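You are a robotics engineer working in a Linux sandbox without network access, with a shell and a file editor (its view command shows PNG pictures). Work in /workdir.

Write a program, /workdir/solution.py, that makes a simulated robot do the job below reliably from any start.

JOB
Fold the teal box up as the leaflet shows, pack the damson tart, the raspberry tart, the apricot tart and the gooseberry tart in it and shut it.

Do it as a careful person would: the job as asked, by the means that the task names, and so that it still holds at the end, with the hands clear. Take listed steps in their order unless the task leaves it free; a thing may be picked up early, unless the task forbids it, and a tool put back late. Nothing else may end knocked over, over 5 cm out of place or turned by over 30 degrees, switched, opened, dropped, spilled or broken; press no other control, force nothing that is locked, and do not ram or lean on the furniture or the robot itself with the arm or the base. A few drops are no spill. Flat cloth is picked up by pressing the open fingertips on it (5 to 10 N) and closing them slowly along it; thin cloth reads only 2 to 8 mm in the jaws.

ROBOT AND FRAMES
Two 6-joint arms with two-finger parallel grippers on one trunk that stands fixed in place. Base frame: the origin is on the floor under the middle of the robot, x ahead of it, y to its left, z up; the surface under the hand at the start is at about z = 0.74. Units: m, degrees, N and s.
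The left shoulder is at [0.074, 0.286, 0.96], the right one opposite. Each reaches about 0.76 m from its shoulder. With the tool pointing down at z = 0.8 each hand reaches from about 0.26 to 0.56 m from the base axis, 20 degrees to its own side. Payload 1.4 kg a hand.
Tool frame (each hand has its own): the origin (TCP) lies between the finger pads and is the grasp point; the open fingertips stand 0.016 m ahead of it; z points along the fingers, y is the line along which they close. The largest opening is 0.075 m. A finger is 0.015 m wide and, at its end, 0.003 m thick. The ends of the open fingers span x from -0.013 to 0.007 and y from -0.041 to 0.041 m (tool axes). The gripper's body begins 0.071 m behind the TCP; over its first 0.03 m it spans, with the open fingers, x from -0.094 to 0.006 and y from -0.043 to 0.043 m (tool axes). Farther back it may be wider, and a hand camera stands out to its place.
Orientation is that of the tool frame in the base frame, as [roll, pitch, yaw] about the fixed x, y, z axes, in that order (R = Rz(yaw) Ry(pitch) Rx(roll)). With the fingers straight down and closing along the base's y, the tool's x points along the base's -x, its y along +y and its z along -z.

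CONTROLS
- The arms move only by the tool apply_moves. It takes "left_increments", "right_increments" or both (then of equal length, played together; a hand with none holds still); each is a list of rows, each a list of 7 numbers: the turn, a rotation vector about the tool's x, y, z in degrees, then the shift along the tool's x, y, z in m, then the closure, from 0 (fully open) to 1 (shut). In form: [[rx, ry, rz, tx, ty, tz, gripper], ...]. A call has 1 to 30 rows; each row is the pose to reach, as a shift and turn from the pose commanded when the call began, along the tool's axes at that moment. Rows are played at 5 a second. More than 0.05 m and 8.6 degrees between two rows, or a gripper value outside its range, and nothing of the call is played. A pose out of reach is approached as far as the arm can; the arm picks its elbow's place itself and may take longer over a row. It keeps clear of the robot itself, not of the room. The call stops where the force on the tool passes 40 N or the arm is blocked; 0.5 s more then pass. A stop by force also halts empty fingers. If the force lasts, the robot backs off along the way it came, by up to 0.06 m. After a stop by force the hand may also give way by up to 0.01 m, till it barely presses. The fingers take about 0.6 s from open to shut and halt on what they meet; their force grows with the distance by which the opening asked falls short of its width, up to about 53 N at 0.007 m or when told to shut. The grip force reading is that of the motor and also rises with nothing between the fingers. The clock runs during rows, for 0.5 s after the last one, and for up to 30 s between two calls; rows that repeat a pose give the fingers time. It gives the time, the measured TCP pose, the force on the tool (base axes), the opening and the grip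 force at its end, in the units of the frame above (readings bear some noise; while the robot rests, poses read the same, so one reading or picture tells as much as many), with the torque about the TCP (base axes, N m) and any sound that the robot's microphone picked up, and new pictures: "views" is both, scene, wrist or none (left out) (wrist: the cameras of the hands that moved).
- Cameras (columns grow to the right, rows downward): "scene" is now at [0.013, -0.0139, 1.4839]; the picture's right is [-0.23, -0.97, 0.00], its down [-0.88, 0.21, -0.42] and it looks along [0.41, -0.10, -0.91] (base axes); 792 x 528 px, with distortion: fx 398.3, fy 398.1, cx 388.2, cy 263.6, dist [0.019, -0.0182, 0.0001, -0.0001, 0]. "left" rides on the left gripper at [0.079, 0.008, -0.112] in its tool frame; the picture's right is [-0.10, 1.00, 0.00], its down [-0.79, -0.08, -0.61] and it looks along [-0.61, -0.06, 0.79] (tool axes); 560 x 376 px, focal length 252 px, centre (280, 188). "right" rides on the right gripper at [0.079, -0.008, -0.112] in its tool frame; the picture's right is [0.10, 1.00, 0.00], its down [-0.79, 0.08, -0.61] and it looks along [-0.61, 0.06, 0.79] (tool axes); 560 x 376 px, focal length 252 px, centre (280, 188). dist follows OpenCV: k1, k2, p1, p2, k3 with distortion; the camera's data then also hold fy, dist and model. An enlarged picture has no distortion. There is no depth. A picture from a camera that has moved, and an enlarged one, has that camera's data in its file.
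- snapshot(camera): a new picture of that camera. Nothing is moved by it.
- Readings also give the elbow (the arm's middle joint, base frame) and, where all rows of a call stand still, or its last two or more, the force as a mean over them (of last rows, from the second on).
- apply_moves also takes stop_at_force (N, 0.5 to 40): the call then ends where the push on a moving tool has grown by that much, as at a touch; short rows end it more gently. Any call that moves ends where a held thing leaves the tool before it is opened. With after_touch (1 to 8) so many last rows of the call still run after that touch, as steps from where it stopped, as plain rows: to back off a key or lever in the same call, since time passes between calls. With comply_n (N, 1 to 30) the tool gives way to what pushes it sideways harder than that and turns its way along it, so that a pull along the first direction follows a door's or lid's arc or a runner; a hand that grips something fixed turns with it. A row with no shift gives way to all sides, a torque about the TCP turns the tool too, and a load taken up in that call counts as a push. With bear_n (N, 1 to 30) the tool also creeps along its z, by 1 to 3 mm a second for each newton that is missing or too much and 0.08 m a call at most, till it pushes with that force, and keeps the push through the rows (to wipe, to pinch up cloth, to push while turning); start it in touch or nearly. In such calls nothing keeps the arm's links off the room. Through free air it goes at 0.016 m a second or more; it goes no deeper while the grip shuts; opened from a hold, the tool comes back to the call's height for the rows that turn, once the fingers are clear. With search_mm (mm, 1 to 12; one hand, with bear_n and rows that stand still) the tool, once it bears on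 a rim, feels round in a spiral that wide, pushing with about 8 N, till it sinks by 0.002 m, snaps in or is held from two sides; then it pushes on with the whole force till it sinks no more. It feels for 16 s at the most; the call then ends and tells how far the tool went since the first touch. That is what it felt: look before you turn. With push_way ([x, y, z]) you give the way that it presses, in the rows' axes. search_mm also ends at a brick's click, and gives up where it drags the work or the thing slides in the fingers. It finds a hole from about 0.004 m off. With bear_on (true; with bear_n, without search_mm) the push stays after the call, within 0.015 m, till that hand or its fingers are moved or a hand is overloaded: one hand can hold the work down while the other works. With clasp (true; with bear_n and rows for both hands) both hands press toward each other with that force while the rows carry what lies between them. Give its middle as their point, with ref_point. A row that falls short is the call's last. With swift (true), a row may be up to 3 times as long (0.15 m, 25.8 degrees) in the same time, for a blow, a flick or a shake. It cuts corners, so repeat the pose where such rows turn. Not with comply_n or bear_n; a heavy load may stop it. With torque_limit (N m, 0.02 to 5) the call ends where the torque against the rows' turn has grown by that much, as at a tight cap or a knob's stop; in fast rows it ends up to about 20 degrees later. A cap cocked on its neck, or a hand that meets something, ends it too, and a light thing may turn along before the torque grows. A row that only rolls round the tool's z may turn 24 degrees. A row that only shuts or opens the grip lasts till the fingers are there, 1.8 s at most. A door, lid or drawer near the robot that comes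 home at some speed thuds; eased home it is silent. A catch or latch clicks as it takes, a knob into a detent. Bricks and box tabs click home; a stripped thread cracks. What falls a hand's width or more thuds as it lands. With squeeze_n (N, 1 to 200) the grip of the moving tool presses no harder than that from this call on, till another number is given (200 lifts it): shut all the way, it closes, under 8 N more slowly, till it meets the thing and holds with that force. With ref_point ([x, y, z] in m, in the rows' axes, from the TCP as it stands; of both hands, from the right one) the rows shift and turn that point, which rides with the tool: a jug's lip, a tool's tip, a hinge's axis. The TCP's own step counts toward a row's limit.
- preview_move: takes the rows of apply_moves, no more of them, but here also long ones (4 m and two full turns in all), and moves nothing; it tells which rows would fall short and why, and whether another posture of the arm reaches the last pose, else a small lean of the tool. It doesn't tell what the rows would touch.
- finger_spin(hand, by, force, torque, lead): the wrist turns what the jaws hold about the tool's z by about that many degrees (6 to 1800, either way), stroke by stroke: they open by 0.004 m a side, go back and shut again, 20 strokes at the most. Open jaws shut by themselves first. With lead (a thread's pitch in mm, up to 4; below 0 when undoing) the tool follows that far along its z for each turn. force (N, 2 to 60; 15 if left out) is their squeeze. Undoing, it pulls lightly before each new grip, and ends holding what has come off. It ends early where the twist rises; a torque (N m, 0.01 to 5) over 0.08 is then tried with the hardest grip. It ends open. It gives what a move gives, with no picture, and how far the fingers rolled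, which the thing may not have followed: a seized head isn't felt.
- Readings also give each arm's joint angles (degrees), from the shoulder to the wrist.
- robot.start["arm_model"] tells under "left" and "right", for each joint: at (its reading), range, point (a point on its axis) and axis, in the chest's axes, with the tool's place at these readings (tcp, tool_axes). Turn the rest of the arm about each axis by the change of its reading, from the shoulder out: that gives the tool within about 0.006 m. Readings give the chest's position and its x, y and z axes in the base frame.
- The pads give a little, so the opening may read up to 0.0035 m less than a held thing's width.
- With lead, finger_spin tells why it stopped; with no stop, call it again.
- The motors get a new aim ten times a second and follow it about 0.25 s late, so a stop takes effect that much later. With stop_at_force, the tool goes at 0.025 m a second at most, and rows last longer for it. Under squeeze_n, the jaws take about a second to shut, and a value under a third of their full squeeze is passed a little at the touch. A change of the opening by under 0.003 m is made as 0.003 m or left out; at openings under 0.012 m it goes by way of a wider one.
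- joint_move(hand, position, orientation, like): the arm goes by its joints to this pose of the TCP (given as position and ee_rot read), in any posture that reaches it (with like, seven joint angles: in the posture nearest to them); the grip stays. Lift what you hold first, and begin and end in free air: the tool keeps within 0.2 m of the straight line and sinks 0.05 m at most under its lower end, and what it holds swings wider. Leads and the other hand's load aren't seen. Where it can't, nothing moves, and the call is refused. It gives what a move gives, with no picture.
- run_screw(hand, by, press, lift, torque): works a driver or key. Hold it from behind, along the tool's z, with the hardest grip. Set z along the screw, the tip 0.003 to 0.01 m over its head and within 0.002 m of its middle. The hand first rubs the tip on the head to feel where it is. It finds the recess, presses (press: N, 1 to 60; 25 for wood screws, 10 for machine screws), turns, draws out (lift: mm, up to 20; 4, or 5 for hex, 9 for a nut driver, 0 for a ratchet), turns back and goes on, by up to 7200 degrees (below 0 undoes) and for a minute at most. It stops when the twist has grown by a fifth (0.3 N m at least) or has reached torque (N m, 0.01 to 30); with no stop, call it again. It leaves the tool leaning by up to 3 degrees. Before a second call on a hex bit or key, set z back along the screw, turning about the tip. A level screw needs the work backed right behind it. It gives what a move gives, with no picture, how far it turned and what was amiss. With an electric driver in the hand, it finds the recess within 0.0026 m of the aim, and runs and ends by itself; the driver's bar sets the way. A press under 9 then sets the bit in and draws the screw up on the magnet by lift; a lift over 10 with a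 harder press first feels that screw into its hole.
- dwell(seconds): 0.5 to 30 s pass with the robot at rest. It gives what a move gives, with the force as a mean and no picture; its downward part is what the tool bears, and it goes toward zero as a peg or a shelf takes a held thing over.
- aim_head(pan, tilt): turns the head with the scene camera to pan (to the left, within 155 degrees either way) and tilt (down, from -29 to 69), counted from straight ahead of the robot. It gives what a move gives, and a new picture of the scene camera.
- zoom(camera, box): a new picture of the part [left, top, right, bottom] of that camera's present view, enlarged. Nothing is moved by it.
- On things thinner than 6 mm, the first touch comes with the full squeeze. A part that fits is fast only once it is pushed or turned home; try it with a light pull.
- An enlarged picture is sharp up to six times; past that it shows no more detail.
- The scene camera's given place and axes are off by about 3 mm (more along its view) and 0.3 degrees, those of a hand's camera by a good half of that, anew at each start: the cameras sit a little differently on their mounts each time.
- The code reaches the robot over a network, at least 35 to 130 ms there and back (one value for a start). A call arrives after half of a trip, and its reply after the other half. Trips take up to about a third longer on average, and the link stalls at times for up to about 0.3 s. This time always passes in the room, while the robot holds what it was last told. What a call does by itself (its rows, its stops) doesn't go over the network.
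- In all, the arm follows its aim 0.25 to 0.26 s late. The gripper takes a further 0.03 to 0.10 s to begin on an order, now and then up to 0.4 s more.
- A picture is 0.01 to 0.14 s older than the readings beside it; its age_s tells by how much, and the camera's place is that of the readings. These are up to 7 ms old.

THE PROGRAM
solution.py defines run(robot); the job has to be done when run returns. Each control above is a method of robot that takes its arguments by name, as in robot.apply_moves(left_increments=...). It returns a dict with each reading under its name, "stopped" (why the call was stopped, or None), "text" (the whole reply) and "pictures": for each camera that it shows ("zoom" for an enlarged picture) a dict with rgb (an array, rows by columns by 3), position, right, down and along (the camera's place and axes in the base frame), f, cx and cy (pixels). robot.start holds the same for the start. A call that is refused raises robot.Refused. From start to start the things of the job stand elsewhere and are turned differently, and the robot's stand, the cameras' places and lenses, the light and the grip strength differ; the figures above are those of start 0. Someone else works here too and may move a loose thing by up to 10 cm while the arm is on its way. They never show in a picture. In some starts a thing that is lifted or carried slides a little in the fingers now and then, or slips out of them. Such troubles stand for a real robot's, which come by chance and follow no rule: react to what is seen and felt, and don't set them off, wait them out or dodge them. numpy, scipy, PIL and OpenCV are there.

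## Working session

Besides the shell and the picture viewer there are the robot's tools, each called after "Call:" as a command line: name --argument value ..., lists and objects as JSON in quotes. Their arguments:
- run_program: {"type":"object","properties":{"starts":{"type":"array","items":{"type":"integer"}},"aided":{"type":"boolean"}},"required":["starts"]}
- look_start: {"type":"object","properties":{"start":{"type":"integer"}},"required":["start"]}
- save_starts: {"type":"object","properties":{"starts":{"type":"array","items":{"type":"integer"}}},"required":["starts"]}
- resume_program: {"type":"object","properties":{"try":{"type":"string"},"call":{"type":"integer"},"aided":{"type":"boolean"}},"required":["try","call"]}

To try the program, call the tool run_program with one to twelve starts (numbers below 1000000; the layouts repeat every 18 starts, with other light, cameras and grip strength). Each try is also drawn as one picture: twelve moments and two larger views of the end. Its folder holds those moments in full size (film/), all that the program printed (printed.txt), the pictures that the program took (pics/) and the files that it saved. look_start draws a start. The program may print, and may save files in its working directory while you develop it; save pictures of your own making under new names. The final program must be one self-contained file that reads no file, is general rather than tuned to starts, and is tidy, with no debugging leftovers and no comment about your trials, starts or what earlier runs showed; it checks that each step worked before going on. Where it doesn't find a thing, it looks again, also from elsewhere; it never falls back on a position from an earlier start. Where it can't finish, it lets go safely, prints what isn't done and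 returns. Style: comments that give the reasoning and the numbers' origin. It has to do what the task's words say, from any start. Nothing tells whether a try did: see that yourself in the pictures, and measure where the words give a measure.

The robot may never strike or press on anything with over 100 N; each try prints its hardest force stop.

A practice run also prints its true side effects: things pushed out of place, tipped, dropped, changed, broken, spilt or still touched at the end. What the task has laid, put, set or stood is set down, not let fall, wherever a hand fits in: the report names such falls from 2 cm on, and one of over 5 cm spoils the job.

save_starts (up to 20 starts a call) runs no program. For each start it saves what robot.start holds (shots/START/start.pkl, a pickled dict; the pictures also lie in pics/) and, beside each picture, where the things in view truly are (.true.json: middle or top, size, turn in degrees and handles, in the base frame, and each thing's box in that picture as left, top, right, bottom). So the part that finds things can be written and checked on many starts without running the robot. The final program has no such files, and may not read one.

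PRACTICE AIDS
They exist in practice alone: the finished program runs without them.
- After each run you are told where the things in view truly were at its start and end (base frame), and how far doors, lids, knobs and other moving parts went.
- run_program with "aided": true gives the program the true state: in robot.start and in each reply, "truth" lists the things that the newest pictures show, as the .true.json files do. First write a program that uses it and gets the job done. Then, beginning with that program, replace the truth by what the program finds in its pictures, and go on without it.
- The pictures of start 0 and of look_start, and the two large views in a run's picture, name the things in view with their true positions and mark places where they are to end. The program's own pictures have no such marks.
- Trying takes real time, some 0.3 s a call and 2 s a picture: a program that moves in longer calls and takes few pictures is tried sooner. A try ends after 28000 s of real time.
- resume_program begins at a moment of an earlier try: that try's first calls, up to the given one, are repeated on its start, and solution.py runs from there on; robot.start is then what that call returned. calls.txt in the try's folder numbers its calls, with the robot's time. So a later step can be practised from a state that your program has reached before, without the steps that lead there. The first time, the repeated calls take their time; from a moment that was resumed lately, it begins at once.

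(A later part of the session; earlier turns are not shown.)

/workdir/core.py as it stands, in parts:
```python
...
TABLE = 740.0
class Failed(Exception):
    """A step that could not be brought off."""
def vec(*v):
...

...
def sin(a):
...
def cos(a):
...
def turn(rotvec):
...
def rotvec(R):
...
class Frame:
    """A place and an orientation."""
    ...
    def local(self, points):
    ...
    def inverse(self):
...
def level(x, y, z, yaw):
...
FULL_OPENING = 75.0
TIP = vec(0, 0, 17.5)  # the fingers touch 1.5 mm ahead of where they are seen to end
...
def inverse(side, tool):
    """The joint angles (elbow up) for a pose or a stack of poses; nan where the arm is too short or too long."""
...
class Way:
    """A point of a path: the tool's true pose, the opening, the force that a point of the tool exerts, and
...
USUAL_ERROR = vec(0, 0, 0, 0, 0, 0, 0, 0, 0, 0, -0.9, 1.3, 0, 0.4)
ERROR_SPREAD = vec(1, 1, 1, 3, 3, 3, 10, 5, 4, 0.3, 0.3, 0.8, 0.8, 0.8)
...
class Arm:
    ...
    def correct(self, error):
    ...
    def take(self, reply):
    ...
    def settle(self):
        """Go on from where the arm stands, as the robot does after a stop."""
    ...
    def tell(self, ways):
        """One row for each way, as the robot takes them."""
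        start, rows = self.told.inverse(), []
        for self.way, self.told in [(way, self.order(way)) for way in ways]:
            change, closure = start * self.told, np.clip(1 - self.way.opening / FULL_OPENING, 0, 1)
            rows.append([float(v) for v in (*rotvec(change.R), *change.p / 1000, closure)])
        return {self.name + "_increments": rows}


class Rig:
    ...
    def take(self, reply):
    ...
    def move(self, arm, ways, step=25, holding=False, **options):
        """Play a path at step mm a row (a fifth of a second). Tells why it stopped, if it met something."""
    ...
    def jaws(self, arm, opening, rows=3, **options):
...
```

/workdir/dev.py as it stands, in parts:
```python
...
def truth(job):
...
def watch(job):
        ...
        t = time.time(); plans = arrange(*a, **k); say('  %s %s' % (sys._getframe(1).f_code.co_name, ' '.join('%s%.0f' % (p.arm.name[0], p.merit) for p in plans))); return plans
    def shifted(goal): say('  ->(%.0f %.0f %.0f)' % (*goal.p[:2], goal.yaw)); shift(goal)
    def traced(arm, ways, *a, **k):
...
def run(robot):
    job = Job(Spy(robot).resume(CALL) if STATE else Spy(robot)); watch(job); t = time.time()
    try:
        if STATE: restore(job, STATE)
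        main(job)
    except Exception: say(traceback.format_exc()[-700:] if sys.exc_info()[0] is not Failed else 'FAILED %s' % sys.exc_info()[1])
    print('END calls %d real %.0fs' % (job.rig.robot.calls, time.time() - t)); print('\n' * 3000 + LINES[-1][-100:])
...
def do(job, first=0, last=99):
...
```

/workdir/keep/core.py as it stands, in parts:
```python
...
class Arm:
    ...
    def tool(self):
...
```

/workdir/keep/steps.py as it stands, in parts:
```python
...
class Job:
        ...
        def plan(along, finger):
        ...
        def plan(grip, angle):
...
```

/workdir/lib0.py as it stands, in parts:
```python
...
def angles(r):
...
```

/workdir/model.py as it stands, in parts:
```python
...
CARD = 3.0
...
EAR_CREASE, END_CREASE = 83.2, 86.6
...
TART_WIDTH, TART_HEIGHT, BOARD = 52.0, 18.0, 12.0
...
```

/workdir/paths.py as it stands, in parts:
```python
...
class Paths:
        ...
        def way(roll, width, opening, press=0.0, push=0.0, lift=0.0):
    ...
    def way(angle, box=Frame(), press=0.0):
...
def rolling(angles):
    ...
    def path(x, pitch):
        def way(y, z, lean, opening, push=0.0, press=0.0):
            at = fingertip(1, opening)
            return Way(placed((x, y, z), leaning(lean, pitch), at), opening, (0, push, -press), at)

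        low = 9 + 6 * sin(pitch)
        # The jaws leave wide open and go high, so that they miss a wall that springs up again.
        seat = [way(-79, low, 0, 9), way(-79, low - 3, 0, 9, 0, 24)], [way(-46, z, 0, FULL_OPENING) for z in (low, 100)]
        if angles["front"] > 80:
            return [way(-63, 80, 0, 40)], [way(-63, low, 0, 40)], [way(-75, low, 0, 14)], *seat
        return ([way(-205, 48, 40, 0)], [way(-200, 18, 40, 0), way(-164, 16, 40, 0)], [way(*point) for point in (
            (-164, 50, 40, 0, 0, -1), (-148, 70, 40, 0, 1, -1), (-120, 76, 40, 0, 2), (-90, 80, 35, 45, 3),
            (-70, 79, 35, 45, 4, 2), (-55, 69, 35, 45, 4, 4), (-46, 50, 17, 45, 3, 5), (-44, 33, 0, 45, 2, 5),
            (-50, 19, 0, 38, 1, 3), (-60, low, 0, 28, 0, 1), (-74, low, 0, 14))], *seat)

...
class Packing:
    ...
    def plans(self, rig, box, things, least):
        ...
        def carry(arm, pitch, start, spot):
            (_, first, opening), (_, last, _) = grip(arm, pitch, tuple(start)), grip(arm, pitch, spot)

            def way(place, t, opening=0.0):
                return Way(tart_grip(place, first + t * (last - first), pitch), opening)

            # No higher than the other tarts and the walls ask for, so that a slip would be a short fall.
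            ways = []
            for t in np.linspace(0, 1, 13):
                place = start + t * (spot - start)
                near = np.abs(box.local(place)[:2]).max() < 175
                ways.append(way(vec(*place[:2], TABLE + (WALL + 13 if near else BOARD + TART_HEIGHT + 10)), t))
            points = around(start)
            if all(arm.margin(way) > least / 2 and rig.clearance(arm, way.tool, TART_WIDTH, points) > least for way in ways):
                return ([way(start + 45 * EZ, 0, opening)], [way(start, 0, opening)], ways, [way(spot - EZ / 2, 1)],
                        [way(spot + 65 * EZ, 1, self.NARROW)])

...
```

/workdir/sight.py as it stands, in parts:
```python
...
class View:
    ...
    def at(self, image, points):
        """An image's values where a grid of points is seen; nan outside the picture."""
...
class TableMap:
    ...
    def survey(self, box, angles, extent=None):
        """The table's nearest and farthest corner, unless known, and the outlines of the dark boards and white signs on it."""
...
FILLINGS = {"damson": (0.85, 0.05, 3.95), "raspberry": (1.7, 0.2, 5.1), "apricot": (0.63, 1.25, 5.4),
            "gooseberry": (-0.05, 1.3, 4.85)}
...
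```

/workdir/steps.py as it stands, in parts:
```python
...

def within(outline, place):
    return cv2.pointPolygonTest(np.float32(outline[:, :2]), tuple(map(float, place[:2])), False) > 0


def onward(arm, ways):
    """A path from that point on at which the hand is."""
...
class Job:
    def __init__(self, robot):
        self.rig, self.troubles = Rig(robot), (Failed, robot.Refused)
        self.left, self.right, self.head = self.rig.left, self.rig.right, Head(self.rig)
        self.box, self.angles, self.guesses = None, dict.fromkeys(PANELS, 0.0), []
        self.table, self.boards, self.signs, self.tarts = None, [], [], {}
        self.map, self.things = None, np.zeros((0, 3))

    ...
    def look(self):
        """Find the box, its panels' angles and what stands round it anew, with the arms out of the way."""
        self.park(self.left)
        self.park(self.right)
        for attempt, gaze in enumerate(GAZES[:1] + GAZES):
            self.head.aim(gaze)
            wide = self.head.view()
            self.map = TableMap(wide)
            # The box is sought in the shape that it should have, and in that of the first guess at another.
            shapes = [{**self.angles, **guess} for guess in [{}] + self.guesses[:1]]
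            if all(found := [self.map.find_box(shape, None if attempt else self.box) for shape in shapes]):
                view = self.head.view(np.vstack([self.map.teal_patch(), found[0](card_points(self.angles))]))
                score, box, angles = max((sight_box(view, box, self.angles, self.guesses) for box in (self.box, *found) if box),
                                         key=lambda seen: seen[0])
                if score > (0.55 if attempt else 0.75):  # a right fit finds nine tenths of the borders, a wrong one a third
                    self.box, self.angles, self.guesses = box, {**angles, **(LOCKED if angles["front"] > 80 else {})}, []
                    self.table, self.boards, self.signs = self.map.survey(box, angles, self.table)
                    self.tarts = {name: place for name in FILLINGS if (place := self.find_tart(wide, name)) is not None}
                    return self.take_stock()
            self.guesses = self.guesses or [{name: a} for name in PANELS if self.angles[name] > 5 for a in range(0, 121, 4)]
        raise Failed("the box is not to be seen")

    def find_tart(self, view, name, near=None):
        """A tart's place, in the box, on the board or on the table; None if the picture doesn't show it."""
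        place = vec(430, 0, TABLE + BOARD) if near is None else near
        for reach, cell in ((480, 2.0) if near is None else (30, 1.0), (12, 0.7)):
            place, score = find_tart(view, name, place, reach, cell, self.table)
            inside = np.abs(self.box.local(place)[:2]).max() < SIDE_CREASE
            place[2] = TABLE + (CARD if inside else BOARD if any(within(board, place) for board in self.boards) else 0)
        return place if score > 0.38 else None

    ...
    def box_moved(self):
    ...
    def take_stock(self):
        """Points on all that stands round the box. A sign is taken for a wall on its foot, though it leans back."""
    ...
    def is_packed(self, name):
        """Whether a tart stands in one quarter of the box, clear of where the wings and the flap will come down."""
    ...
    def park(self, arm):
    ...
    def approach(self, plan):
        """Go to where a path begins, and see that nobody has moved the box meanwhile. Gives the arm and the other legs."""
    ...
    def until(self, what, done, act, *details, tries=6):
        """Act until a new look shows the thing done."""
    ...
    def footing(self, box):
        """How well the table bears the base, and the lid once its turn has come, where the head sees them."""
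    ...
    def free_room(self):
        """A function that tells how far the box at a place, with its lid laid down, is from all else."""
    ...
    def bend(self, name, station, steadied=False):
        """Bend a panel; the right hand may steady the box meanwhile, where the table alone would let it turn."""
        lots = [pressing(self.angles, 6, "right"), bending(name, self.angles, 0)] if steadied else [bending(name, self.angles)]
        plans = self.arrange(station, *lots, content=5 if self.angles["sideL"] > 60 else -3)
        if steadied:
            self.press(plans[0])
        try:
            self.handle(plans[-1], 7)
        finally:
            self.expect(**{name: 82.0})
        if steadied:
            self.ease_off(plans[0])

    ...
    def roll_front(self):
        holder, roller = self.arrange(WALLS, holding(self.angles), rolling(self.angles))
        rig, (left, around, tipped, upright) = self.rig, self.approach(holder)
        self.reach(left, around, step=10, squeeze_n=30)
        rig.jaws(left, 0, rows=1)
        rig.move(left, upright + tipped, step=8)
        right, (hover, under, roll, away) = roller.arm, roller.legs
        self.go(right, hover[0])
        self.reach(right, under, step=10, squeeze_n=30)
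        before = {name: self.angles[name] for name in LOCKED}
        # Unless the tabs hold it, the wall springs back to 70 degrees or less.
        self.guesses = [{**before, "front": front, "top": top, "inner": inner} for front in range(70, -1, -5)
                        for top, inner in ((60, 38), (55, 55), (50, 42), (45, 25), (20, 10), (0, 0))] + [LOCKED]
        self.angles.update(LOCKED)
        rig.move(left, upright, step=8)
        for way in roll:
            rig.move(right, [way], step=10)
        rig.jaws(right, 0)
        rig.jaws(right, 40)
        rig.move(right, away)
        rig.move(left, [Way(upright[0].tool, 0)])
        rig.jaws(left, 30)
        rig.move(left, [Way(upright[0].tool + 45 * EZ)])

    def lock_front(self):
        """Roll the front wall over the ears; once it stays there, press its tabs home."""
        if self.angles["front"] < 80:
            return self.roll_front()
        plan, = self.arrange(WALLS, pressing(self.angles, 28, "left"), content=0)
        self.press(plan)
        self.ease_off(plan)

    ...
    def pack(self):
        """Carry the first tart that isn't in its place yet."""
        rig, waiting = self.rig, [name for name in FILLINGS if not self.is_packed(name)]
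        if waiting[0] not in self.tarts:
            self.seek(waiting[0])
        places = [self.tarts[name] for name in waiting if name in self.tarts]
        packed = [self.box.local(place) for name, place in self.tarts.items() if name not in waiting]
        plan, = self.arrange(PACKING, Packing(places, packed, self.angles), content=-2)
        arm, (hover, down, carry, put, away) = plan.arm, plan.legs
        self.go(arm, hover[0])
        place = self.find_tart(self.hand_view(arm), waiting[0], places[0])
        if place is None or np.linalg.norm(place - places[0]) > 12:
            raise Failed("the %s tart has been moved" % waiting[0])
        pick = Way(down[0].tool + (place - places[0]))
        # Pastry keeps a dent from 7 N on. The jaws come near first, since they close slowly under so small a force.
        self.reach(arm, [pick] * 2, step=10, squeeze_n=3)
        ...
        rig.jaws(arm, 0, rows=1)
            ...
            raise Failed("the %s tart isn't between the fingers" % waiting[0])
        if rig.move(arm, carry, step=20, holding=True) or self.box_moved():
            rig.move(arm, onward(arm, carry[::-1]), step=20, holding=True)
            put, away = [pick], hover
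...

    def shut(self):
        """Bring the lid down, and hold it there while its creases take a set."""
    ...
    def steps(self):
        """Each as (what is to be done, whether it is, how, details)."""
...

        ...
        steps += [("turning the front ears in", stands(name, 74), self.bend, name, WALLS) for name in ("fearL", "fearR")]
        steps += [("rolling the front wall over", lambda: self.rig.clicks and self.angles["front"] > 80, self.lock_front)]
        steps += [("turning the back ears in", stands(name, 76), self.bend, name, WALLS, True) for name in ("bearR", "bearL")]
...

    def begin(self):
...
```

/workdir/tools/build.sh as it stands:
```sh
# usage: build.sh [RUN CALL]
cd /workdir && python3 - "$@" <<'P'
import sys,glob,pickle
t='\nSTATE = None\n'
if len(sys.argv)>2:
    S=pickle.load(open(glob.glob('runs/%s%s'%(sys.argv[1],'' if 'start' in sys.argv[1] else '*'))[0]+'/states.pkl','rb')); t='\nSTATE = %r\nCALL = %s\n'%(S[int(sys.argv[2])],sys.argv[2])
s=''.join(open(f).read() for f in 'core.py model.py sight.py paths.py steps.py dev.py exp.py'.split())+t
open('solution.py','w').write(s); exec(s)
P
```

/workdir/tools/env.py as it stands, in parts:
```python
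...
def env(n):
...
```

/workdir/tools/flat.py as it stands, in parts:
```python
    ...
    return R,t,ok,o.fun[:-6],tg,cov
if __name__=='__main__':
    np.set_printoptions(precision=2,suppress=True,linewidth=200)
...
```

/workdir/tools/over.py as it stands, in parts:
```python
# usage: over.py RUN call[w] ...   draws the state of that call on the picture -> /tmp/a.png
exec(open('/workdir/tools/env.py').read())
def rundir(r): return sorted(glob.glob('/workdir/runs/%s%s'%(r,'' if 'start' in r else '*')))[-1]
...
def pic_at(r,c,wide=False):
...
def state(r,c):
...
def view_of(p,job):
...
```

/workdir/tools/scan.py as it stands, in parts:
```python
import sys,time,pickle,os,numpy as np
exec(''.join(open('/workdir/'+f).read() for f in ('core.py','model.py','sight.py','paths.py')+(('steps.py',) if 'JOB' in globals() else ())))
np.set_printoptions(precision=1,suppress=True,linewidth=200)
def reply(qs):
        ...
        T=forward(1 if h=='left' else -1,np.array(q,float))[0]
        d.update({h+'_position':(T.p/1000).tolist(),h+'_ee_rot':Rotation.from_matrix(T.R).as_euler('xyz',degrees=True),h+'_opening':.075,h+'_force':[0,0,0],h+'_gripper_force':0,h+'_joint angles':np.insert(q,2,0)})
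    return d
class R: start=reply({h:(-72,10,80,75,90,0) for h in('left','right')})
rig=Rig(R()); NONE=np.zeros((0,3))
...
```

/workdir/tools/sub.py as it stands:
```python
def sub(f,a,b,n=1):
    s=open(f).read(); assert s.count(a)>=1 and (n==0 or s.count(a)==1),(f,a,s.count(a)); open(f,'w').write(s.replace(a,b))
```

```bash
cd /workdir && python3 - <<'E'
exec(open('tools/sub.py').read())
sub('paths.py','''        seat = [way(-79, low, 0, 9), way(-79, low - 3, 0, 9, 0, 24)], [way(-46, z, 0, FULL_OPENING) for z in (low, 100)]''',
'''        seat = [way(-83, low - 3, 0, 0, 0, press) for press in (24, 24, 0)], [way(-46, z, 0, FULL_OPENING) for z in (low, low, 100)]''')
sub('steps.py','''        rig.jaws(right, 0)
        rig.jaws(right, 40)
        rig.move(right, away)
        rig.move(left, [Way(upright[0].tool, 0)])''','''        rig.jaws(right, 0)
        rig.move(right, seat, step=10, squeeze_n=10)  # the pads slide on the front wall, and take the inner one along
        rig.jaws(right, 16)
        rig.move(right, away)
        rig.move(left, [Way(upright[0].tool, 0)])''')
sub('steps.py','right, (hover, under, roll, away) =','right, (hover, under, roll, seat, away) =')
sub('steps.py','''        """Roll the front wall over the ears; once it stays there, press its tabs home."""
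        if self.angles["front"] < 80:
            return self.roll_front()
''','''        """Roll the front wall over the ears; once it stays there, press its tabs home. If they don't click, they missed the slots."""
        self.pressed = self.angles["front"] > 80 and not self.pressed
        if not self.pressed:
            return self.roll_front()
''')
sub('steps.py','lambda: self.rig.clicks and self.angles["front"] > 80','lambda: self.pressed and self.rig.clicks and self.angles["front"] > 80')
sub('steps.py','        self.map, self.things = None, np.zeros((0, 3))','        self.map, self.things, self.pressed = None, np.zeros((0, 3)), False')
sub('steps.py','''def within(outline, place):
    return cv2.pointPolygonTest(np.float32(outline[:, :2]), tuple(map(float, place[:2])), False) > 0
''','''def depth_in(outline, place):
    return cv2.pointPolygonTest(np.float32(outline[:, :2]), tuple(map(float, place[:2])), True)
''')
sub('steps.py','''                    self.table, self.boards, self.signs = self.map.survey(box, angles, self.table)
''','''                    self.table, boards, self.signs = self.map.survey(box, angles, self.table)
                    # A shadow beside the board would add to it, so its outline is kept while all of that is still dark.
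                    self.boards = [next((old for old in self.boards if min(depth_in(new, point) for point in old) > -9), new)
                                   for new in boards]
''')
sub('steps.py','''            place[2] = TABLE + (CARD if inside else BOARD if any(within(board, place) for board in self.boards) else 0)
''','''            # One whose middle is off the board by less than its radius leans on the board's edge.
            over = max((depth_in(board, place) for board in self.boards), default=-np.inf)
            place[2] = TABLE + (CARD if inside else np.interp(over, (-26, -16, 4), (0, BOARD / 2, BOARD)))
''')
sub('paths.py','''            for t in np.linspace(0, 1, 13):
                place = start + t * (spot - start)
                near = np.abs(box.local(place)[:2]).max() < 175''','''            for t in np.linspace(0, 1, int(np.linalg.norm(spot - start) / 24) + 2):
                place = start + t * (spot - start)
                near = np.abs(box.local(place)[:2]).max() < END_CREASE + TART_WIDTH / 2 + 34''')
sub('steps.py','''        if rig.move(arm, carry, step=20, holding=True) or self.box_moved():
            rig.move(arm, onward(arm, carry[::-1]), step=20, holding=True)''','''        if rig.move(arm, carry, holding=True) or self.box_moved():
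            rig.move(arm, onward(arm, carry[::-1]), holding=True)''')
E
cat > /tmp/t.py <<'E'
LIB=1
exec(open('tools/over.py').read())
job=state('074_start8',623); v=view_of(pic_at('074_start8',653,True),job); p=job.find_tart(v,'gooseberry'); print(p,depth_in(job.boards[0],p), state('074_start8',653).tarts['gooseberry']-(-7.7,6.3,12))
E
python3 /tmp/t.py
cat > tools/sim.py <<'E'
# usage: sim.py layouts...   dry run of the whole job with an ideal robot (env SEED, SHOVE=mm)
exec(open('/workdir/tools/env.py').read())
class Ideal:
    Refused=Failed
    def __init__(s): s.start=R.start; s.r=dict(R.start); s.calls=0; s.tart=False
    def pose(s,h): return Frame(vec(*s.r[h+'_position'])*1000,Rotation.from_euler('xyz',s.r[h+'_ee_rot'],degrees=True).as_matrix())
    def put(s,h,T):
        s.r=dict(s.r); s.calls+=1
        s.r.update({h+'_position':T.p/1000,h+'_ee_rot':Rotation.from_matrix(T.R).as_euler('xyz',degrees=True),h+'_joint angles':np.insert(inverse(1 if h=='left' else -1,T),2,0)}); return s.r
    def apply_moves(s,**k):
        for h in ('left','right'):
            if h+'_increments' in k:
                rows=np.vstack([np.zeros(7),k[h+'_increments']]); assert len(rows)<32
                for a,b in zip(rows,rows[1:]):
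                    if np.linalg.norm(a[3:6]-b[3:6])>.05 or np.linalg.norm(rotvec(turn(a[:3]).T@turn(b[:3])))>8.6: raise Failed('REFUSED row')
                r=rows[-1]; s.put(h,s.pose(h)*Frame(r[3:6]*1000,turn(r[:3]))); s.r[h+'_opening']=max(.075*(1-r[6]),.05*s.tart)
        return s.r
    def joint_move(s,hand,position,orientation,like): return s.put(hand,Frame(vec(*position)*1000,Rotation.from_euler('xyz',orientation,degrees=True).as_matrix()))
    def dwell(s,seconds): return s.r
def sim(n,seed=0,shove=0):
    rnd=np.random.default_rng(seed*100+n); job=env(n); rb=job.rig.robot=Ideal(); log=[]; last={}
    for arm in (job.left,job.right):
        arm.correct(USUAL_ERROR+rnd.normal(0,.6,14)*ERROR_SPREAD); arm.calibrated=arm.parked=True; arm.take(rb.r); arm.settle()
    def look():
        job.park(job.left); job.park(job.right); job.guesses=[]; job.take_stock()
    arrange,shift,bend,pack,press=job.arrange,job.shift,job.bend,job.pack,job.press
    def arranged(*a,**k): last['p']=arrange(*a,**k); log.append(','.join('%s%.0f'%(p.arm.name[0],p.merit) for p in last['p'])); return last['p']
    def jiggle(s):
        old=job.box; job.box=job.box*level(*rnd.normal(0,s,2),0,rnd.normal(0,s/3))
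    def shifted(goal):
        old=job.box; inside=[k for k in job.tarts if job.is_packed(k)]; shift(goal); jiggle(1.5); log.append('>(%.0f %.0f %.0f)'%(*job.box.p[:2],job.box.yaw))
        for k in inside: job.tarts[k]=job.box(old.local(job.tarts[k]))
    def bent(name,*a):
        a0=job.angles[name]
        try: bend(name,*a)
        finally: job.angles[name]=a0
        job.angles[name]={'side':77 if a0>28 else 46,'flap':71}.get(name[:4],86); jiggle(3)
    def packed():
        rb.tart=True; name=[k for k in FILLINGS if not job.is_packed(k)][0]
        try: pack()
        finally: rb.tart=False
        p=last['p'][0].legs[3][0].tool((0,0,9)); job.tarts[name]=vec(*p[:2],743)
    def pressed(plan): press(plan); job.rig.clicks=2
    job.look,job.arrange,job.shift,job.bend,job.pack,job.press=look,arranged,shifted,bent,packed,pressed
    job.box_moved=lambda:False; job.hand_view=lambda arm:None; job.find_tart=lambda v,name,near:near
    t=time.time(); when=rnd.integers(2,20) if shove else -1
    try:
        for i,st in enumerate(job.steps()):
            if i==when:
                room=job.free_room(); inside=[k for k in job.tarts if job.is_packed(k)]
                for _ in range(50):
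                    a=rnd.uniform(0,360); d=vec(cos(a),sin(a),0)*shove
                    if room(job.box+d)>10 and job.footing(job.box+d)>-10:
                        job.box=job.box+d; log.append('SHOVE(%.0f %.0f)'%tuple(job.box.p[:2]))
                        for k in inside: job.tarts[k]=job.tarts[k]+d
                        break
            if not st[1](): log.append('|'+(st[3] if len(st)>3 else st[0].split()[2])[:5])
            job.until(*st)
    except Failed as e: log.append('FAILED %s'%e)
    print(n,'' if job.known else '(env?)','%.0fs'%(time.time()-t),' '.join(log),flush=True); return job
if __name__=='__main__' and 'LIB' not in globals():
    for n in sys.argv[1:]: sim(int(n),int(os.environ.get('SEED',0)),float(os.environ.get('SHOVE',0)))
E
export OMP_NUM_THREADS=1 OPENBLAS_NUM_THREADS=1; (timeout 550 python3 tools/sim.py 0 1 2 3 4 5 > /tmp/s1.txt 2>&1 & timeout 550 python3 tools/sim.py 6 7 8 10 12 > /tmp/s2.txt 2>&1; wait); cat /tmp/s1.txt /tmp/s2.txt
```

```text
[ 592.4 -171.5  740. ] -27.45892568199809 [ 591. -175.  740.]
rolling the front wall over: the fingers slid off the wall
rolling the front wall over: the fingers slid off the wall
rolling the front wall over: the fingers slid off the wall
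0  32s |sideL l8 >(399 240 14) l3 l6 |sideR >(360 241 11) l8 >(327 261 41) l5 l6 |fearL >(362 241 9) l8 |fearR >(351 241 5) l5 |front l8,r6 l8 l8,r6 l8 l8,r6 l8 FAILED rolling the front wall over
rolling the front wall over: the fingers slid off the wall
rolling the front wall over: the fingers slid off the wall
rolling the front wall over: the fingers slid off the wall
1  12s |sideL l3 l8 >(358 239 11) l6 |sideR l8 >(338 199 35) l6 l7 |fearL >(360 239 10) l8 |fearR >(361 239 5) l6 |front l8,r4 l8 l8,r4 l8 l8,r4 l8 FAILED rolling the front wall over
rolling the front wall over: the fingers slid off the wall
rolling the front wall over: the fingers slid off the wall
rolling the front wall over: the fingers slid off the wall
2  12s |sideL l7 l8 l0 |sideR >(360 240 10) l8 >(342 199 35) l3 l7 |fearL >(359 242 9) l8 |fearR l6 |front l8,r4 l8 l8,r4 l8 l8,r4 l8 FAILED rolling the front wall over
rolling the front wall over: the fingers slid off the wall
rolling the front wall over: the fingers slid off the wall
rolling the front wall over: the fingers slid off the wall
3  11s |sideL >(400 298 -12) l8 l6 l1 |sideR l8 >(382 200 44) l5 l6 |fearL >(362 241 10) l8 |fearR >(361 241 5) l6 |front l8,r4 l8 l8,r4 l8 l8,r4 l8 FAILED rolling the front wall over
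rolling the front wall over: the fingers slid off the wall
rolling the front wall over: the fingers slid off the wall
rolling the front wall over: the fingers slid off the wall
4  31s |sideL l3 >(402 237 14) l4 l6 |sideR >(359 239 10) l8 >(340 242 40) l4 l6 |fearL >(359 239 10) l8 |fearR >(361 238 6) l5 |front l8,r4 l8 l8,r4 l8 l8,r4 l8 FAILED rolling the front wall over
rolling the front wall over: the fingers slid off the wall
rolling the front wall over: the fingers slid off the wall
rolling the front wall over: the fingers slid off the wall
5  21s |sideL l8 l7 >(360 240 10) l6 |sideR l8 >(348 219 34) l2 l7 |fearL >(361 237 10) l8 |fearR >(361 238 5) l6 |front l8,r4 l8 l8,r4 l8 l8,r4 l8 FAILED rolling the front wall over
rolling the front wall over: the fingers slid off the wall
rolling the front wall over: the fingers slid off the wall
rolling the front wall over: the fingers slid off the wall
6  22s |sideL l7 >(402 239 -36) l7 l4 |sideR l8 >(349 220 35) l4 l7 |fearL >(360 241 10) l8 |fearR >(360 240 4) l6 |front l8,r4 l8 l8,r4 l8 l8,r4 l8 FAILED rolling the front wall over
rolling the front wall over: the fingers slid off the wall
rolling the front wall over: the fingers slid off the wall
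rolling the front wall over: the fingers slid off the wall
7  16s |sideL >(400 180 -17) l8 l2 >(362 239 10) l6 |sideR l8 >(360 180 34) l4 l6 |fearL >(363 242 9) l8 |fearR >(361 260 5) l5 |front l8,r4 l8 l8,r4 l8 l8,r4 l8 FAILED rolling the front wall over
rolling the front wall over: the fingers slid off the wall
rolling the front wall over: the fingers slid off the wall
rolling the front wall over: the fingers slid off the wall
8  19s |sideL l8 >(397 242 15) l1 l5 |sideR l8 >(351 196 34) l3 l6 |fearL >(361 242 10) l8 |fearR >(358 238 6) l4 |front l8,r4 l8 l8,r4 l8 l8,r4 l8 FAILED rolling the front wall over
rolling the front wall over: the fingers slid off the wall
rolling the front wall over: the fingers slid off the wall
rolling the front wall over: the fingers slid off the wall
10  12s |sideL >(391 327 19) l8 l-1 l6 |sideR l8 >(340 201 30) l3 l6 |fearL >(361 238 10) l8 |fearR >(349 239 0) l6 |front l8,r4 l8 l8,r4 l8 l8,r4 l8 FAILED rolling the front wall over
rolling the front wall over: the fingers slid off the wall
rolling the front wall over: the fingers slid off the wall
rolling the front wall over: the fingers slid off the wall
12  13s |sideL l8 l8 >(369 279 9) l7 |sideR l8 >(349 260 46) l6 l7 |fearL >(360 277 10) l8 |fearR l5 |front l8,r3 l8 l8,r4 l8 l8,r4 l8 FAILED rolling the front wall over
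```

```bash
cd /workdir && python3 - <<'E'
exec(open('tools/sub.py').read())
sub('tools/sim.py','def pressed(plan): press(plan); job.rig.clicks=2','def pressed(plan): job.approach(plan); job.rig.move(plan.arm,plan.legs[1]); job.rig.clicks=2')
sub('tools/sim.py',"    job.look,job.arrange,","    shut=job.shut\n    def closed(): shut(); job.tarts={}\n    job.shut=closed\n    job.look,job.arrange,")
sub('steps.py','content=5 if self.angles["sideL"] > 60 else -3','content=5 if self.angles["sideL"] > 35 else -3')
E
cat > tools/sims.sh <<'E'
export OMP_NUM_THREADS=1 OPENBLAS_NUM_THREADS=1; cd /workdir; echo ${@:-$(seq 0 17)} | xargs -n1 -P2 python3 tools/sim.py 2>&1
E
timeout 570 sh tools/sims.sh | sed 's/|sideL.*|front/../'
```

```text
0  65s .. l8,r6 l8 |bearR r6,l6 |bearL r6,l6 |wingL l7 |wingR l8 |back l5 |wingR >(317 241 6) l1 |wingL >(428 162 24) l-3 |flap l7 |damso r-1 |raspb r-1 |apric r2 |goose r2 |lid r7,l8
1  71s .. l8,r4 l8 |bearR r6,l6 |bearL r6,l8 |wingL l8 |wingR l8 |back >(345 179 7) l6 |wingR >(326 258 2) l-0 |wingL >(461 141 30) l-4 |flap l8 |damso r-1 |raspb r-1 |apric r2 |goose r2 |lid r6,l8
2  59s .. l8,r4 l8 |bearR r6,l6 |bearL r6,l8 |wingL l8 |wingR l8 |back l3 |wingR >(315 260 2) l1 |wingL >(496 139 40) l2 |flap l8 |damso >(418 142 15) r3 |raspb r2 |apric r2 |goose r3 |lid r8,l8
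3  64s .. l8,r4 l8 |bearR r6,l6 |bearL r6,l8 |wingL l8 |wingR l8 |back l5 |wingR >(357 317 -3) l-4 |wingL >(358 361 -11) l-4 |flap >(417 142 10) l6 |damso r0 |raspb r0 |apric r0 |goose r2 |lid r8,l7
4  76s .. l8,r4 l8 |bearR r6,l6 |bearL r6,l8 |wingL l8 |wingR l8 |back l6 |wingR >(307 239 1) l3 |wingL >(473 141 31) l-2 |flap l8 |damso >(410 144 14) r2 |raspb r3 |apric r3 |goose r3 |lid r8,l8
5  78s .. l8,r4 l8 |bearR r6,l6 |bearL r6,l8 |wingL l8 |wingR l8 |back >(337 200 12) l7 |wingR >(325 241 7) l0 |wingL >(458 161 29) l-3 |flap l8 |damso >(411 139 14) r3 |raspb r3 |apric r3 |goose r3 |lid r8,l8
6  57s .. l8,r4 l8 |bearR r6,l6 |bearL r6,l8 |wingL l7 |wingR l8 |back >(333 201 11) l7 |wingR >(326 240 7) l0 |wingL >(441 139 25) l-3 |flap l8 |damso r-0 |raspb r-0 |apric r2 |goose r2 |lid r7,l8
7  51s .. l8,r4 l8 |bearR r6,l6 |bearL r6,l8 |wingL l8 |wingR l8 |back l6 |wingR >(336 218 -8) l0 |wingL >(469 142 30) l-2 |flap l8 |damso >(421 120 15) r3 |raspb r2 |apric r3 |goose r3 |lid r7,l8
9 (env?) 53s .. l8,r4 l8 |bearR r6,l6 |bearL r6,l8 |wingL l8 |wingR l8 |back >(345 199 12) l7 |wingR >(325 240 7) l1 |wingL >(450 218 35) l-3 |flap l5 |damso >(411 141 15) r3 |raspb r3 |apric r3 |goose r3 |lid r8,l8
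8  77s .. l8,r4 l8 |bearR r6,l6 |bearL r6,l8 |wingL l7 |wingR l8 |back l6 |wingR >(348 239 -3) l-2 |wingL >(492 241 45) l-2 |flap l6 |damso >(416 143 15) r0 |raspb r0 |apric r0 |goose r0 |lid r8,l8
10  41s .. l8,r4 l8 |bearR r6,l6 |bearL r6,l8 |wingL l8 |wingR l8 |back >(344 196 12) l7 |wingR >(325 239 7) l2 |wingL >(451 180 29) l-2 |flap l7 |damso >(420 119 14) r3 |raspb r3 |apric r3 |goose r3 |lid r8,l8
12  45s .. l8,r3 l8 |bearR r6,l6 |bearL r6,l8 |wingL l8 |wingR l8 |back >(345 181 7) l6 |wingR >(333 219 -3) l1 |wingL >(480 139 35) l0 |flap l8 |damso r0 |raspb r1 |apric r1 |goose l3 |lid r6,l8
11 (env?) 77s .. >(361 220 10) l8,r6 l8 |bearR r6,l6 |bearL r6,l8 |wingL >(362 241 5) l8 |wingR l8 |back l6 |wingR >(326 242 8) l-0 |wingL >(471 139 31) l-2 |flap l8 |damso >(420 122 16) r2 |raspb r2 |apric r2 |goose r2 |lid r7,l8
13 (env?) 42s .. l8,r4 l8 |bearR r6,l6 |bearL r6,l8 |wingL l8 |wingR l8 |back >(346 199 12) l7 |wingR >(326 242 7) l2 |wingL >(449 218 36) l-3 |flap l5 |damso >(420 141 14) r3 |raspb r3 |apric r3 |goose r4 |lid r8,l8
14 (env?) 66s .. l8,r4 l8 |bearR r6,l6 |bearL r6,l8 |wingL >(360 240 -0) l8 |wingR l8 |back >(364 159 2) l7 |wingR >(367 319 -8) l-3 |wingL >(361 399 -5) l-5 |flap >(430 137 15) l6 |damso r3 |raspb r3 |apric r3 |goose r3 |lid r8,l7
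16 (env?) 45s .. l8,r4 l8 |bearR r6,l6 |bearL r6,l8 |wingL l7 |wingR l8 |back >(334 199 12) l7 |wingR >(324 239 7) l2 |wingL >(451 224 34) l-4 |flap l5 |damso >(418 121 15) r2 |raspb r2 |apric r2 |goose r2 |lid r8,l8
15 (env?) 110s .. l8,r4 l8 |bearR r6,l6 |bearL r6,l8 |wingL l8 |wingR l8 |back >(336 198 12) l7 |wingR >(325 258 2) l-0 |wingL >(491 239 45) l-2 |flap l6 |damso >(422 123 15) r2 |raspb r2 |apric r3 |goose r3 |lid r7,l8
```

```bash
cd /workdir && cat > exp.py <<'E'
def main(job):
    job.begin(); do(job, 0, 6)
    move = job.rig.move
    def traced(arm, ways, *a, **k):
        c = job.rig.clicks; stop = move(arm, ways, *a, **k); at = job.box.local(arm.tool(TIP)); T = truth(job)[1]
        if abs(at[1] + 83) < 14 and abs(at[0]) < 50 and at[2] < (25 if arm is job.right else 58) and (arm.opening < 18 or c != job.rig.clicks):
            print('[%s %.0f %.0f %.1f o%.1f F%.0f T%.0f/%.1f%s]' % (arm.name[0], *at, arm.opening, arm.force[2], T['top'], T['front'] + T['top'] + T['inner'], ' C' * (job.rig.clicks - c)))
        if c != job.rig.clicks: print('"%s"' % re.findall('.{0,25}click.{0,25}', job.rig.reply['text'])[0])
        return stop
    job.rig.move = traced; do(job, 6, 7); job.rig.move = move
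    do(job, 7)
E
sh tools/build.sh
```

```text
(no output)
```

Call:
run_program --starts '[0,1,3,10,38,40,41,42,43,45,47,50]' --aided true

```text
start 0: the program ran to its end; ended at 1399 s after 504 calls; force stops 0; side effects: none; picture: runs/075_start0/film.png
truly, at the start (base frame, m): teal box middle [0.368, 0.126, 0.741], turned 37.0 degrees; damson tart middle [0.396, -0.217, 0.761], turned -147.0 degrees; teal box inside top [0.367, 0.127, 0.743], turned 37.0 degrees; raspberry tart middle [0.326, -0.263, 0.761], turned -124.0 degrees; apricot tart middle [0.445, -0.292, 0.761], turned -101.0 degrees; gooseberry tart middle [0.375, -0.338, 0.761], turned -78.0 degrees; teal box left side middle [0.284, 0.063, 0.741], turned to 0.0 degrees (shut 90.0, open 0.0); teal box left front ear middle [0.351, -0.027, 0.741], turned to -0.0 degrees (shut 90.0, open 0.0); teal box left back ear middle [0.218, 0.151, 0.741], turned to 0.0 degrees (shut 90.0, open 0.0); teal box front wall middle [0.435, 0.037, 0.741], turned to -0.0 degrees (shut 90.0, open 0.0); teal box back wall middle [0.302, 0.215, 0.741], turned to -0.0 degrees (shut 90.0, open 0.0); teal box wall top middle [0.451, 0.015, 0.741], turned to -0.0 degrees (shut 90.0, open 0.0); cooling board middle [0.385, -0.278, 0.746], turned -147.0 degrees; teal box inner wall middle [0.467, -0.006, 0.741], turned to 0.0 degrees (shut 90.0, open 0.0); teal box left lid wing middle [0.16, 0.244, 0.741], turned to 0.0 degrees (shut 90.0, open 0.0); teal box right side middle [0.453, 0.189, 0.741], turned to 0.0 degrees (shut 90.0, open 0.0)
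truly, at the end (base frame, m): teal box middle [0.327, 0.257, 0.741], turned 8.0 degrees; damson tart middle [0.396, -0.217, 0.761], turned -147.0 degrees; teal box inside top [0.326, 0.259, 0.743], turned 8.0 degrees; raspberry tart middle [0.326, -0.263, 0.761], turned -124.0 degrees; apricot tart middle [0.445, -0.292, 0.761], turned -101.0 degrees; gooseberry tart middle [0.375, -0.338, 0.761], turned -78.0 degrees; teal box lid flap middle [0.285, 0.546, 0.846], turned to 1.4 degrees (shut 90.0, open 0.0); teal box left lid wing middle [0.204, 0.444, 0.806], turned to 16.4 degrees (shut 90.0, open 0.0); teal box lid middle [0.298, 0.457, 0.8], turned to -1.0 degrees (shut 90.0, open 0.0); teal box right lid wing middle [0.376, 0.463, 0.818], turned to 87.6 degrees (shut 90.0, open 0.0); teal box left back ear middle [0.261, 0.333, 0.766], turned to 87.6 degrees (shut 90.0, open 0.0); teal box back wall middle [0.311, 0.364, 0.753], turned to 27.6 degrees (shut 90.0, open 0.0); teal box right back ear middle [0.369, 0.349, 0.766], turned to 87.1 degrees (shut 90.0, open 0.0)
truly, parts that move: teal box left side turns from 90 (shut) to 0 (open) degrees: 0 at the start, 0 to 132.2 on the way, 89.8 at the end; teal box left front ear turns from 90 (shut) to 0 (open) degrees: -0 at the start, -1.3 to 147.6 on the way, 89.6 at the end; teal box left back ear turns from 90 (shut) to 0 (open) degrees: 0 at the start, -0.3 to 149.9 on the way, 87.6 at the end; teal box front wall turns from 90 (shut) to 0 (open) degrees: -0 at the start, -0 to 90.9 on the way, 89.4 at the end; teal box back wall turns from 90 (shut) to 0 (open) degrees: -0 at the start, -0.8 to 76.5 on the way, 27.6 at the end; teal box wall top turns from 90 (shut) to 0 (open) degrees: -0 at the start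, -0 to 97.1 on the way, 84.9 at the end; teal box inner wall turns from 90 (shut) to 0 (open) degrees: 0 at the start, 0 to 110.3 on the way, 94.2 at the end; teal box left lid wing turns from 90 (shut) to 0 (open) degrees: 0 at the start, 0 to 35.7 on the way, 16.4 at the end









































































































































































































































































































































































































































































































































































































































































































































































































































































































































































































































































































































































































































































































































































































































































































































































































































































































































































































































































































































































































































































































































































































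




















































































































































































































































































































































FAILED folding the wings and the flap

start 1: the program ran to its end; ended at 1044 s after 452 calls; force stops 1, the hardest at 42 N; side effects: none; picture: runs/075_start1/film.png
truly, at the start (base frame, m): teal box middle [0.476, 0.154, 0.741], turned -13.0 degrees; damson tart middle [0.311, -0.085, 0.761], turned -101.0 degrees; teal box inside top [0.476, 0.156, 0.743], turned -13.0 degrees; raspberry tart middle [0.295, -0.167, 0.761], turned -78.0 degrees; apricot tart middle [0.4, -0.103, 0.761], turned -55.0 degrees; gooseberry tart middle [0.383, -0.185, 0.761], turned -32.0 degrees; cooling board middle [0.347, -0.135, 0.746], turned -101.0 degrees; teal box left front ear middle [0.348, 0.067, 0.741], turned to -0.0 degrees (shut 90.0, open 0.0); teal box left side middle [0.373, 0.177, 0.741], turned to 0.0 degrees (shut 90.0, open 0.0); teal box front wall middle [0.451, 0.046, 0.741], turned to -0.0 degrees (shut 90.0, open 0.0); teal box wall top middle [0.445, 0.019, 0.741], turned to -0.0 degrees (shut 90.0, open 0.0); teal box inner wall middle [0.44, -0.007, 0.741], turned to 0.0 degrees (shut 90.0, open 0.0); teal box left back ear middle [0.397, 0.285, 0.741], turned to 0.0 degrees (shut 90.0, open 0.0); teal box back wall middle [0.5, 0.262, 0.741], turned to -0.0 degrees (shut 90.0, open 0.0); teal box right front ear middle [0.554, 0.021, 0.741], turned to -0.0 degrees (shut 90.0, open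 0.0); teal box right side middle [0.579, 0.131, 0.741], turned to 0.0 degrees (shut 90.0, open 0.0)
truly, at the end (base frame, m): teal box middle [0.363, 0.265, 0.742], turned 1.0 degrees; damson tart middle [0.311, -0.085, 0.761], turned -101.0 degrees; teal box inside top [0.363, 0.267, 0.743], turned 1.0 degrees; raspberry tart middle [0.295, -0.167, 0.761], turned -78.0 degrees; apricot tart middle [0.4, -0.103, 0.761], turned -55.0 degrees; gooseberry tart middle [0.383, -0.185, 0.761], turned -32.0 degrees; teal box left lid wing middle [0.262, 0.482, 0.742], turned to 0.1 degrees (shut 90.0, open 0.0); teal box lid flap middle [0.355, 0.582, 0.742], turned to 0.0 degrees (shut 90.0, open 0.0); teal box lid middle [0.358, 0.481, 0.741], turned to 0.0 degrees (shut 90.0, open 0.0); teal box left back ear middle [0.274, 0.373, 0.765], turned to 0.0 degrees (shut 90.0, open 0.0); teal box back wall middle [0.36, 0.376, 0.742], turned to -0.0 degrees (shut 90.0, open 0.0); teal box right lid wing middle [0.453, 0.487, 0.742], turned to 0.3 degrees (shut 90.0, open 0.0)
truly, parts that move: teal box left front ear turns from 90 (shut) to 0 (open) degrees: -0 at the start, -0.4 to 147 on the way, 86.8 at the end; teal box left side turns from 90 (shut) to 0 (open) degrees: 0 at the start, 0 to 132.3 on the way, 77.8 at the end; teal box front wall turns from 90 (shut) to 0 (open) degrees: -0 at the start, -0 to 90.8 on the way, 17.3 at the end; teal box wall top turns from 90 (shut) to 0 (open) degrees: -0 at the start, -0 to 97.5 on the way, 38 at the end; teal box inner wall turns from 90 (shut) to 0 (open) degrees: 0 at the start, 0 to 86.5 on the way, 37.7 at the end; teal box left back ear turns from 90 (shut) to 0 (open) degrees: 0 at the start, 0 to 0 on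 the way, 0 at the end; teal box back wall turns from 90 (shut) to 0 (open) degrees: -0 at the start, -0.5 to 1.8 on the way, -0 at the end; teal box right front ear turns from 90 (shut) to 0 (open) degrees: -0 at the start, -0.2 to 147.3 on the way, 79.8 at the end





















































































































































































































































































































































































































































































































































































































































































































































































































































































































































































































































































































































































































































































































































































































































































































































































































































































































































































































































































































































































































































































































































































































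









































































































































































































































































~~~^~~~~~~~~~~~~~~~~~~~~~~~~~~~~
TypeError: can't multiply sequence by non-int of type 'numpy.bool'

start 3: the program ran to its end; ended at 1784 s after 672 calls; force stops 0; side effects: none; picture: runs/075_start3/film.png
truly, at the start (base frame, m): teal box middle [0.518, 0.296, 0.741], turned -12.0 degrees; damson tart middle [0.489, -0.148, 0.761], turned 27.0 degrees; teal box inside top [0.518, 0.298, 0.743], turned -12.0 degrees; raspberry tart middle [0.564, -0.11, 0.761], turned 50.0 degrees; apricot tart middle [0.449, -0.068, 0.761], turned 73.0 degrees; gooseberry tart middle [0.524, -0.03, 0.761], turned 96.0 degrees; teal box left front ear middle [0.391, 0.209, 0.741], turned to -0.0 degrees (shut 90.0, open 0.0); teal box left side middle [0.415, 0.318, 0.741], turned to 0.0 degrees (shut 90.0, open 0.0); teal box front wall middle [0.495, 0.188, 0.741], turned to -0.0 degrees (shut 90.0, open 0.0); teal box wall top middle [0.489, 0.161, 0.741], turned to -0.0 degrees (shut 90.0, open 0.0); teal box inner wall middle [0.483, 0.135, 0.741], turned to 0.0 degrees (shut 90.0, open 0.0); teal box left back ear middle [0.438, 0.426, 0.741], turned to 0.0 degrees (shut 90.0, open 0.0); teal box right front ear middle [0.598, 0.164, 0.741], turned to -0.0 degrees (shut 90.0, open 0.0); teal box back wall middle [0.541, 0.404, 0.741], turned to -0.0 degrees (shut 90.0, open 0.0); teal box right side middle [0.621, 0.274, 0.741], turned to 0.0 degrees (shut 90.0, open 0.0); cooling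 board middle [0.507, -0.089, 0.746], turned 27.0 degrees
truly, at the end (base frame, m): teal box middle [0.513, 0.134, 0.741], turned 35.0 degrees; damson tart middle [0.464, 0.138, 0.752], turned 56.0 degrees; teal box inside top [0.512, 0.135, 0.743], turned 35.0 degrees; raspberry tart middle [0.564, -0.11, 0.761], turned 50.0 degrees; apricot tart middle [0.449, -0.068, 0.761], turned 73.0 degrees; gooseberry tart middle [0.524, -0.03, 0.761], turned 96.0 degrees; teal box lid flap middle [0.356, 0.358, 0.853], turned to 71.4 degrees (shut 90.0, open 0.0)
truly, parts that move: teal box left front ear turns from 90 (shut) to 0 (open) degrees: -0 at the start, -0.7 to 149.4 on the way, 89.6 at the end; teal box left side turns from 90 (shut) to 0 (open) degrees: 0 at the start, 0 to 131.6 on the way, 90 at the end; teal box front wall turns from 90 (shut) to 0 (open) degrees: -0 at the start, -0 to 91 on the way, 89.4 at the end; teal box wall top turns from 90 (shut) to 0 (open) degrees: -0 at the start, -0 to 97 on the way, 85 at the end; teal box inner wall turns from 90 (shut) to 0 (open) degrees: 0 at the start, 0 to 107.7 on the way, 94.1 at the end; teal box left back ear turns from 90 (shut) to 0 (open) degrees: 0 at the start, -0.4 to 149.1 on the way, 87 at the end; teal box right front ear turns from 90 (shut) to 0 (open) degrees: -0 at the start, -0.4 to 148.1 on the way, 89.6 at the end; teal box back wall turns from 90 (shut) to 0 (open) degrees: -0 at the start, -1.3 to 77.4 on the way, 27.8 at the end
















































































































































































































































































































































































































































































































































































































































































































































































































































































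




















































































































































































































































































































































































































































































































































































































































































































































































































































































































































































































































































































































































































































































































































































































































































































































































































































































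FAILED packing the damson tart

start 10: the program ran to its end; ended at 1744 s after 637 calls; force stops 0; side effects: none; picture: runs/075_start10/film.png
truly, at the start (base frame, m): teal box middle [0.314, 0.326, 0.741], turned 19.0 degrees; damson tart middle [0.358, -0.183, 0.761], turned -18.0 degrees; teal box inside top [0.314, 0.327, 0.743], turned 19.0 degrees; raspberry tart middle [0.438, -0.21, 0.761], turned 5.0 degrees; apricot tart middle [0.387, -0.098, 0.761], turned 28.0 degrees; gooseberry tart middle [0.467, -0.124, 0.761], turned 51.0 degrees; cooling board middle [0.412, -0.154, 0.746], turned -18.0 degrees; teal box left front ear middle [0.251, 0.185, 0.741], turned to -0.0 degrees (shut 90.0, open 0.0); teal box inner wall middle [0.367, 0.169, 0.741], turned to 0.0 degrees (shut 90.0, open 0.0); teal box wall top middle [0.359, 0.195, 0.741], turned to -0.0 degrees (shut 90.0, open 0.0); teal box front wall middle [0.35, 0.221, 0.741], turned to -0.0 degrees (shut 90.0, open 0.0); teal box left side middle [0.214, 0.291, 0.741], turned to 0.0 degrees (shut 90.0, open 0.0); teal box right front ear middle [0.45, 0.253, 0.741], turned to -0.0 degrees (shut 90.0, open 0.0); teal box right side middle [0.414, 0.36, 0.741], turned to 0.0 degrees (shut 90.0, open 0.0); teal box left back ear middle [0.179, 0.396, 0.741], turned to 0.0 degrees (shut 90.0, open 0.0); teal box back wall middle [0.278, 0.43, 0.741], turned to -0.0 degrees (shut 90.0, open 0.0)
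truly, at the end (base frame, m): teal box middle [0.418, 0.139, 0.741], turned 15.0 degrees; damson tart middle [0.438, 0.179, 0.752], turned -3.0 degrees; teal box inside top [0.417, 0.141, 0.743], turned 15.0 degrees; raspberry tart middle [0.372, 0.163, 0.752], turned 20.0 degrees; apricot tart middle [0.456, 0.115, 0.752], turned 13.0 degrees; gooseberry tart middle [0.392, 0.095, 0.752], turned 95.0 degrees; wooden peg middle [0.25, -0.92, 0.748], turned -75.0 degrees; peg tin middle [0.39, -0.88, 0.765], turned -90.0 degrees
truly, parts that move: teal box left front ear turns from 90 (shut) to 0 (open) degrees: -0 at the start, -0.6 to 147.6 on the way, 89.6 at the end; teal box inner wall turns from 90 (shut) to 0 (open) degrees: 0 at the start, 0 to 107.8 on the way, 94.5 at the end; teal box wall top turns from 90 (shut) to 0 (open) degrees: -0 at the start, -0 to 98.1 on the way, 84.6 at the end; teal box front wall turns from 90 (shut) to 0 (open) degrees: -0 at the start, -0 to 91 on the way, 89.4 at the end; teal box left side turns from 90 (shut) to 0 (open) degrees: 0 at the start, 0 to 133.1 on the way, 89.4 at the end; teal box right front ear turns from 90 (shut) to 0 (open) degrees: -0 at the start, -0.1 to 147.4 on the way, 89.6 at the end; teal box right side turns from 90 (shut) to 0 (open) degrees: 0 at the start, 0 to 134.1 on the way, 89.5 at the end; teal box left back ear turns from 90 (shut) to 0 (open) degrees: 0 at the start, -0.1 to 149.2 on the way, 87.2 at the end










































































































































































































































































































































































































































































































































































































































































































































































































































































































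











































































































































































































































































































































































































































































































































































































































































































































































































































































































































































































































































































































































































































































































































































































































































































































































































































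#637 s94! (421 140 15) back=87 lid=97 flap=89

start 38: the program ran to its end; ended at 1466 s after 575 calls; force stops 0; side effects: none; picture: runs/075_start38/film.png
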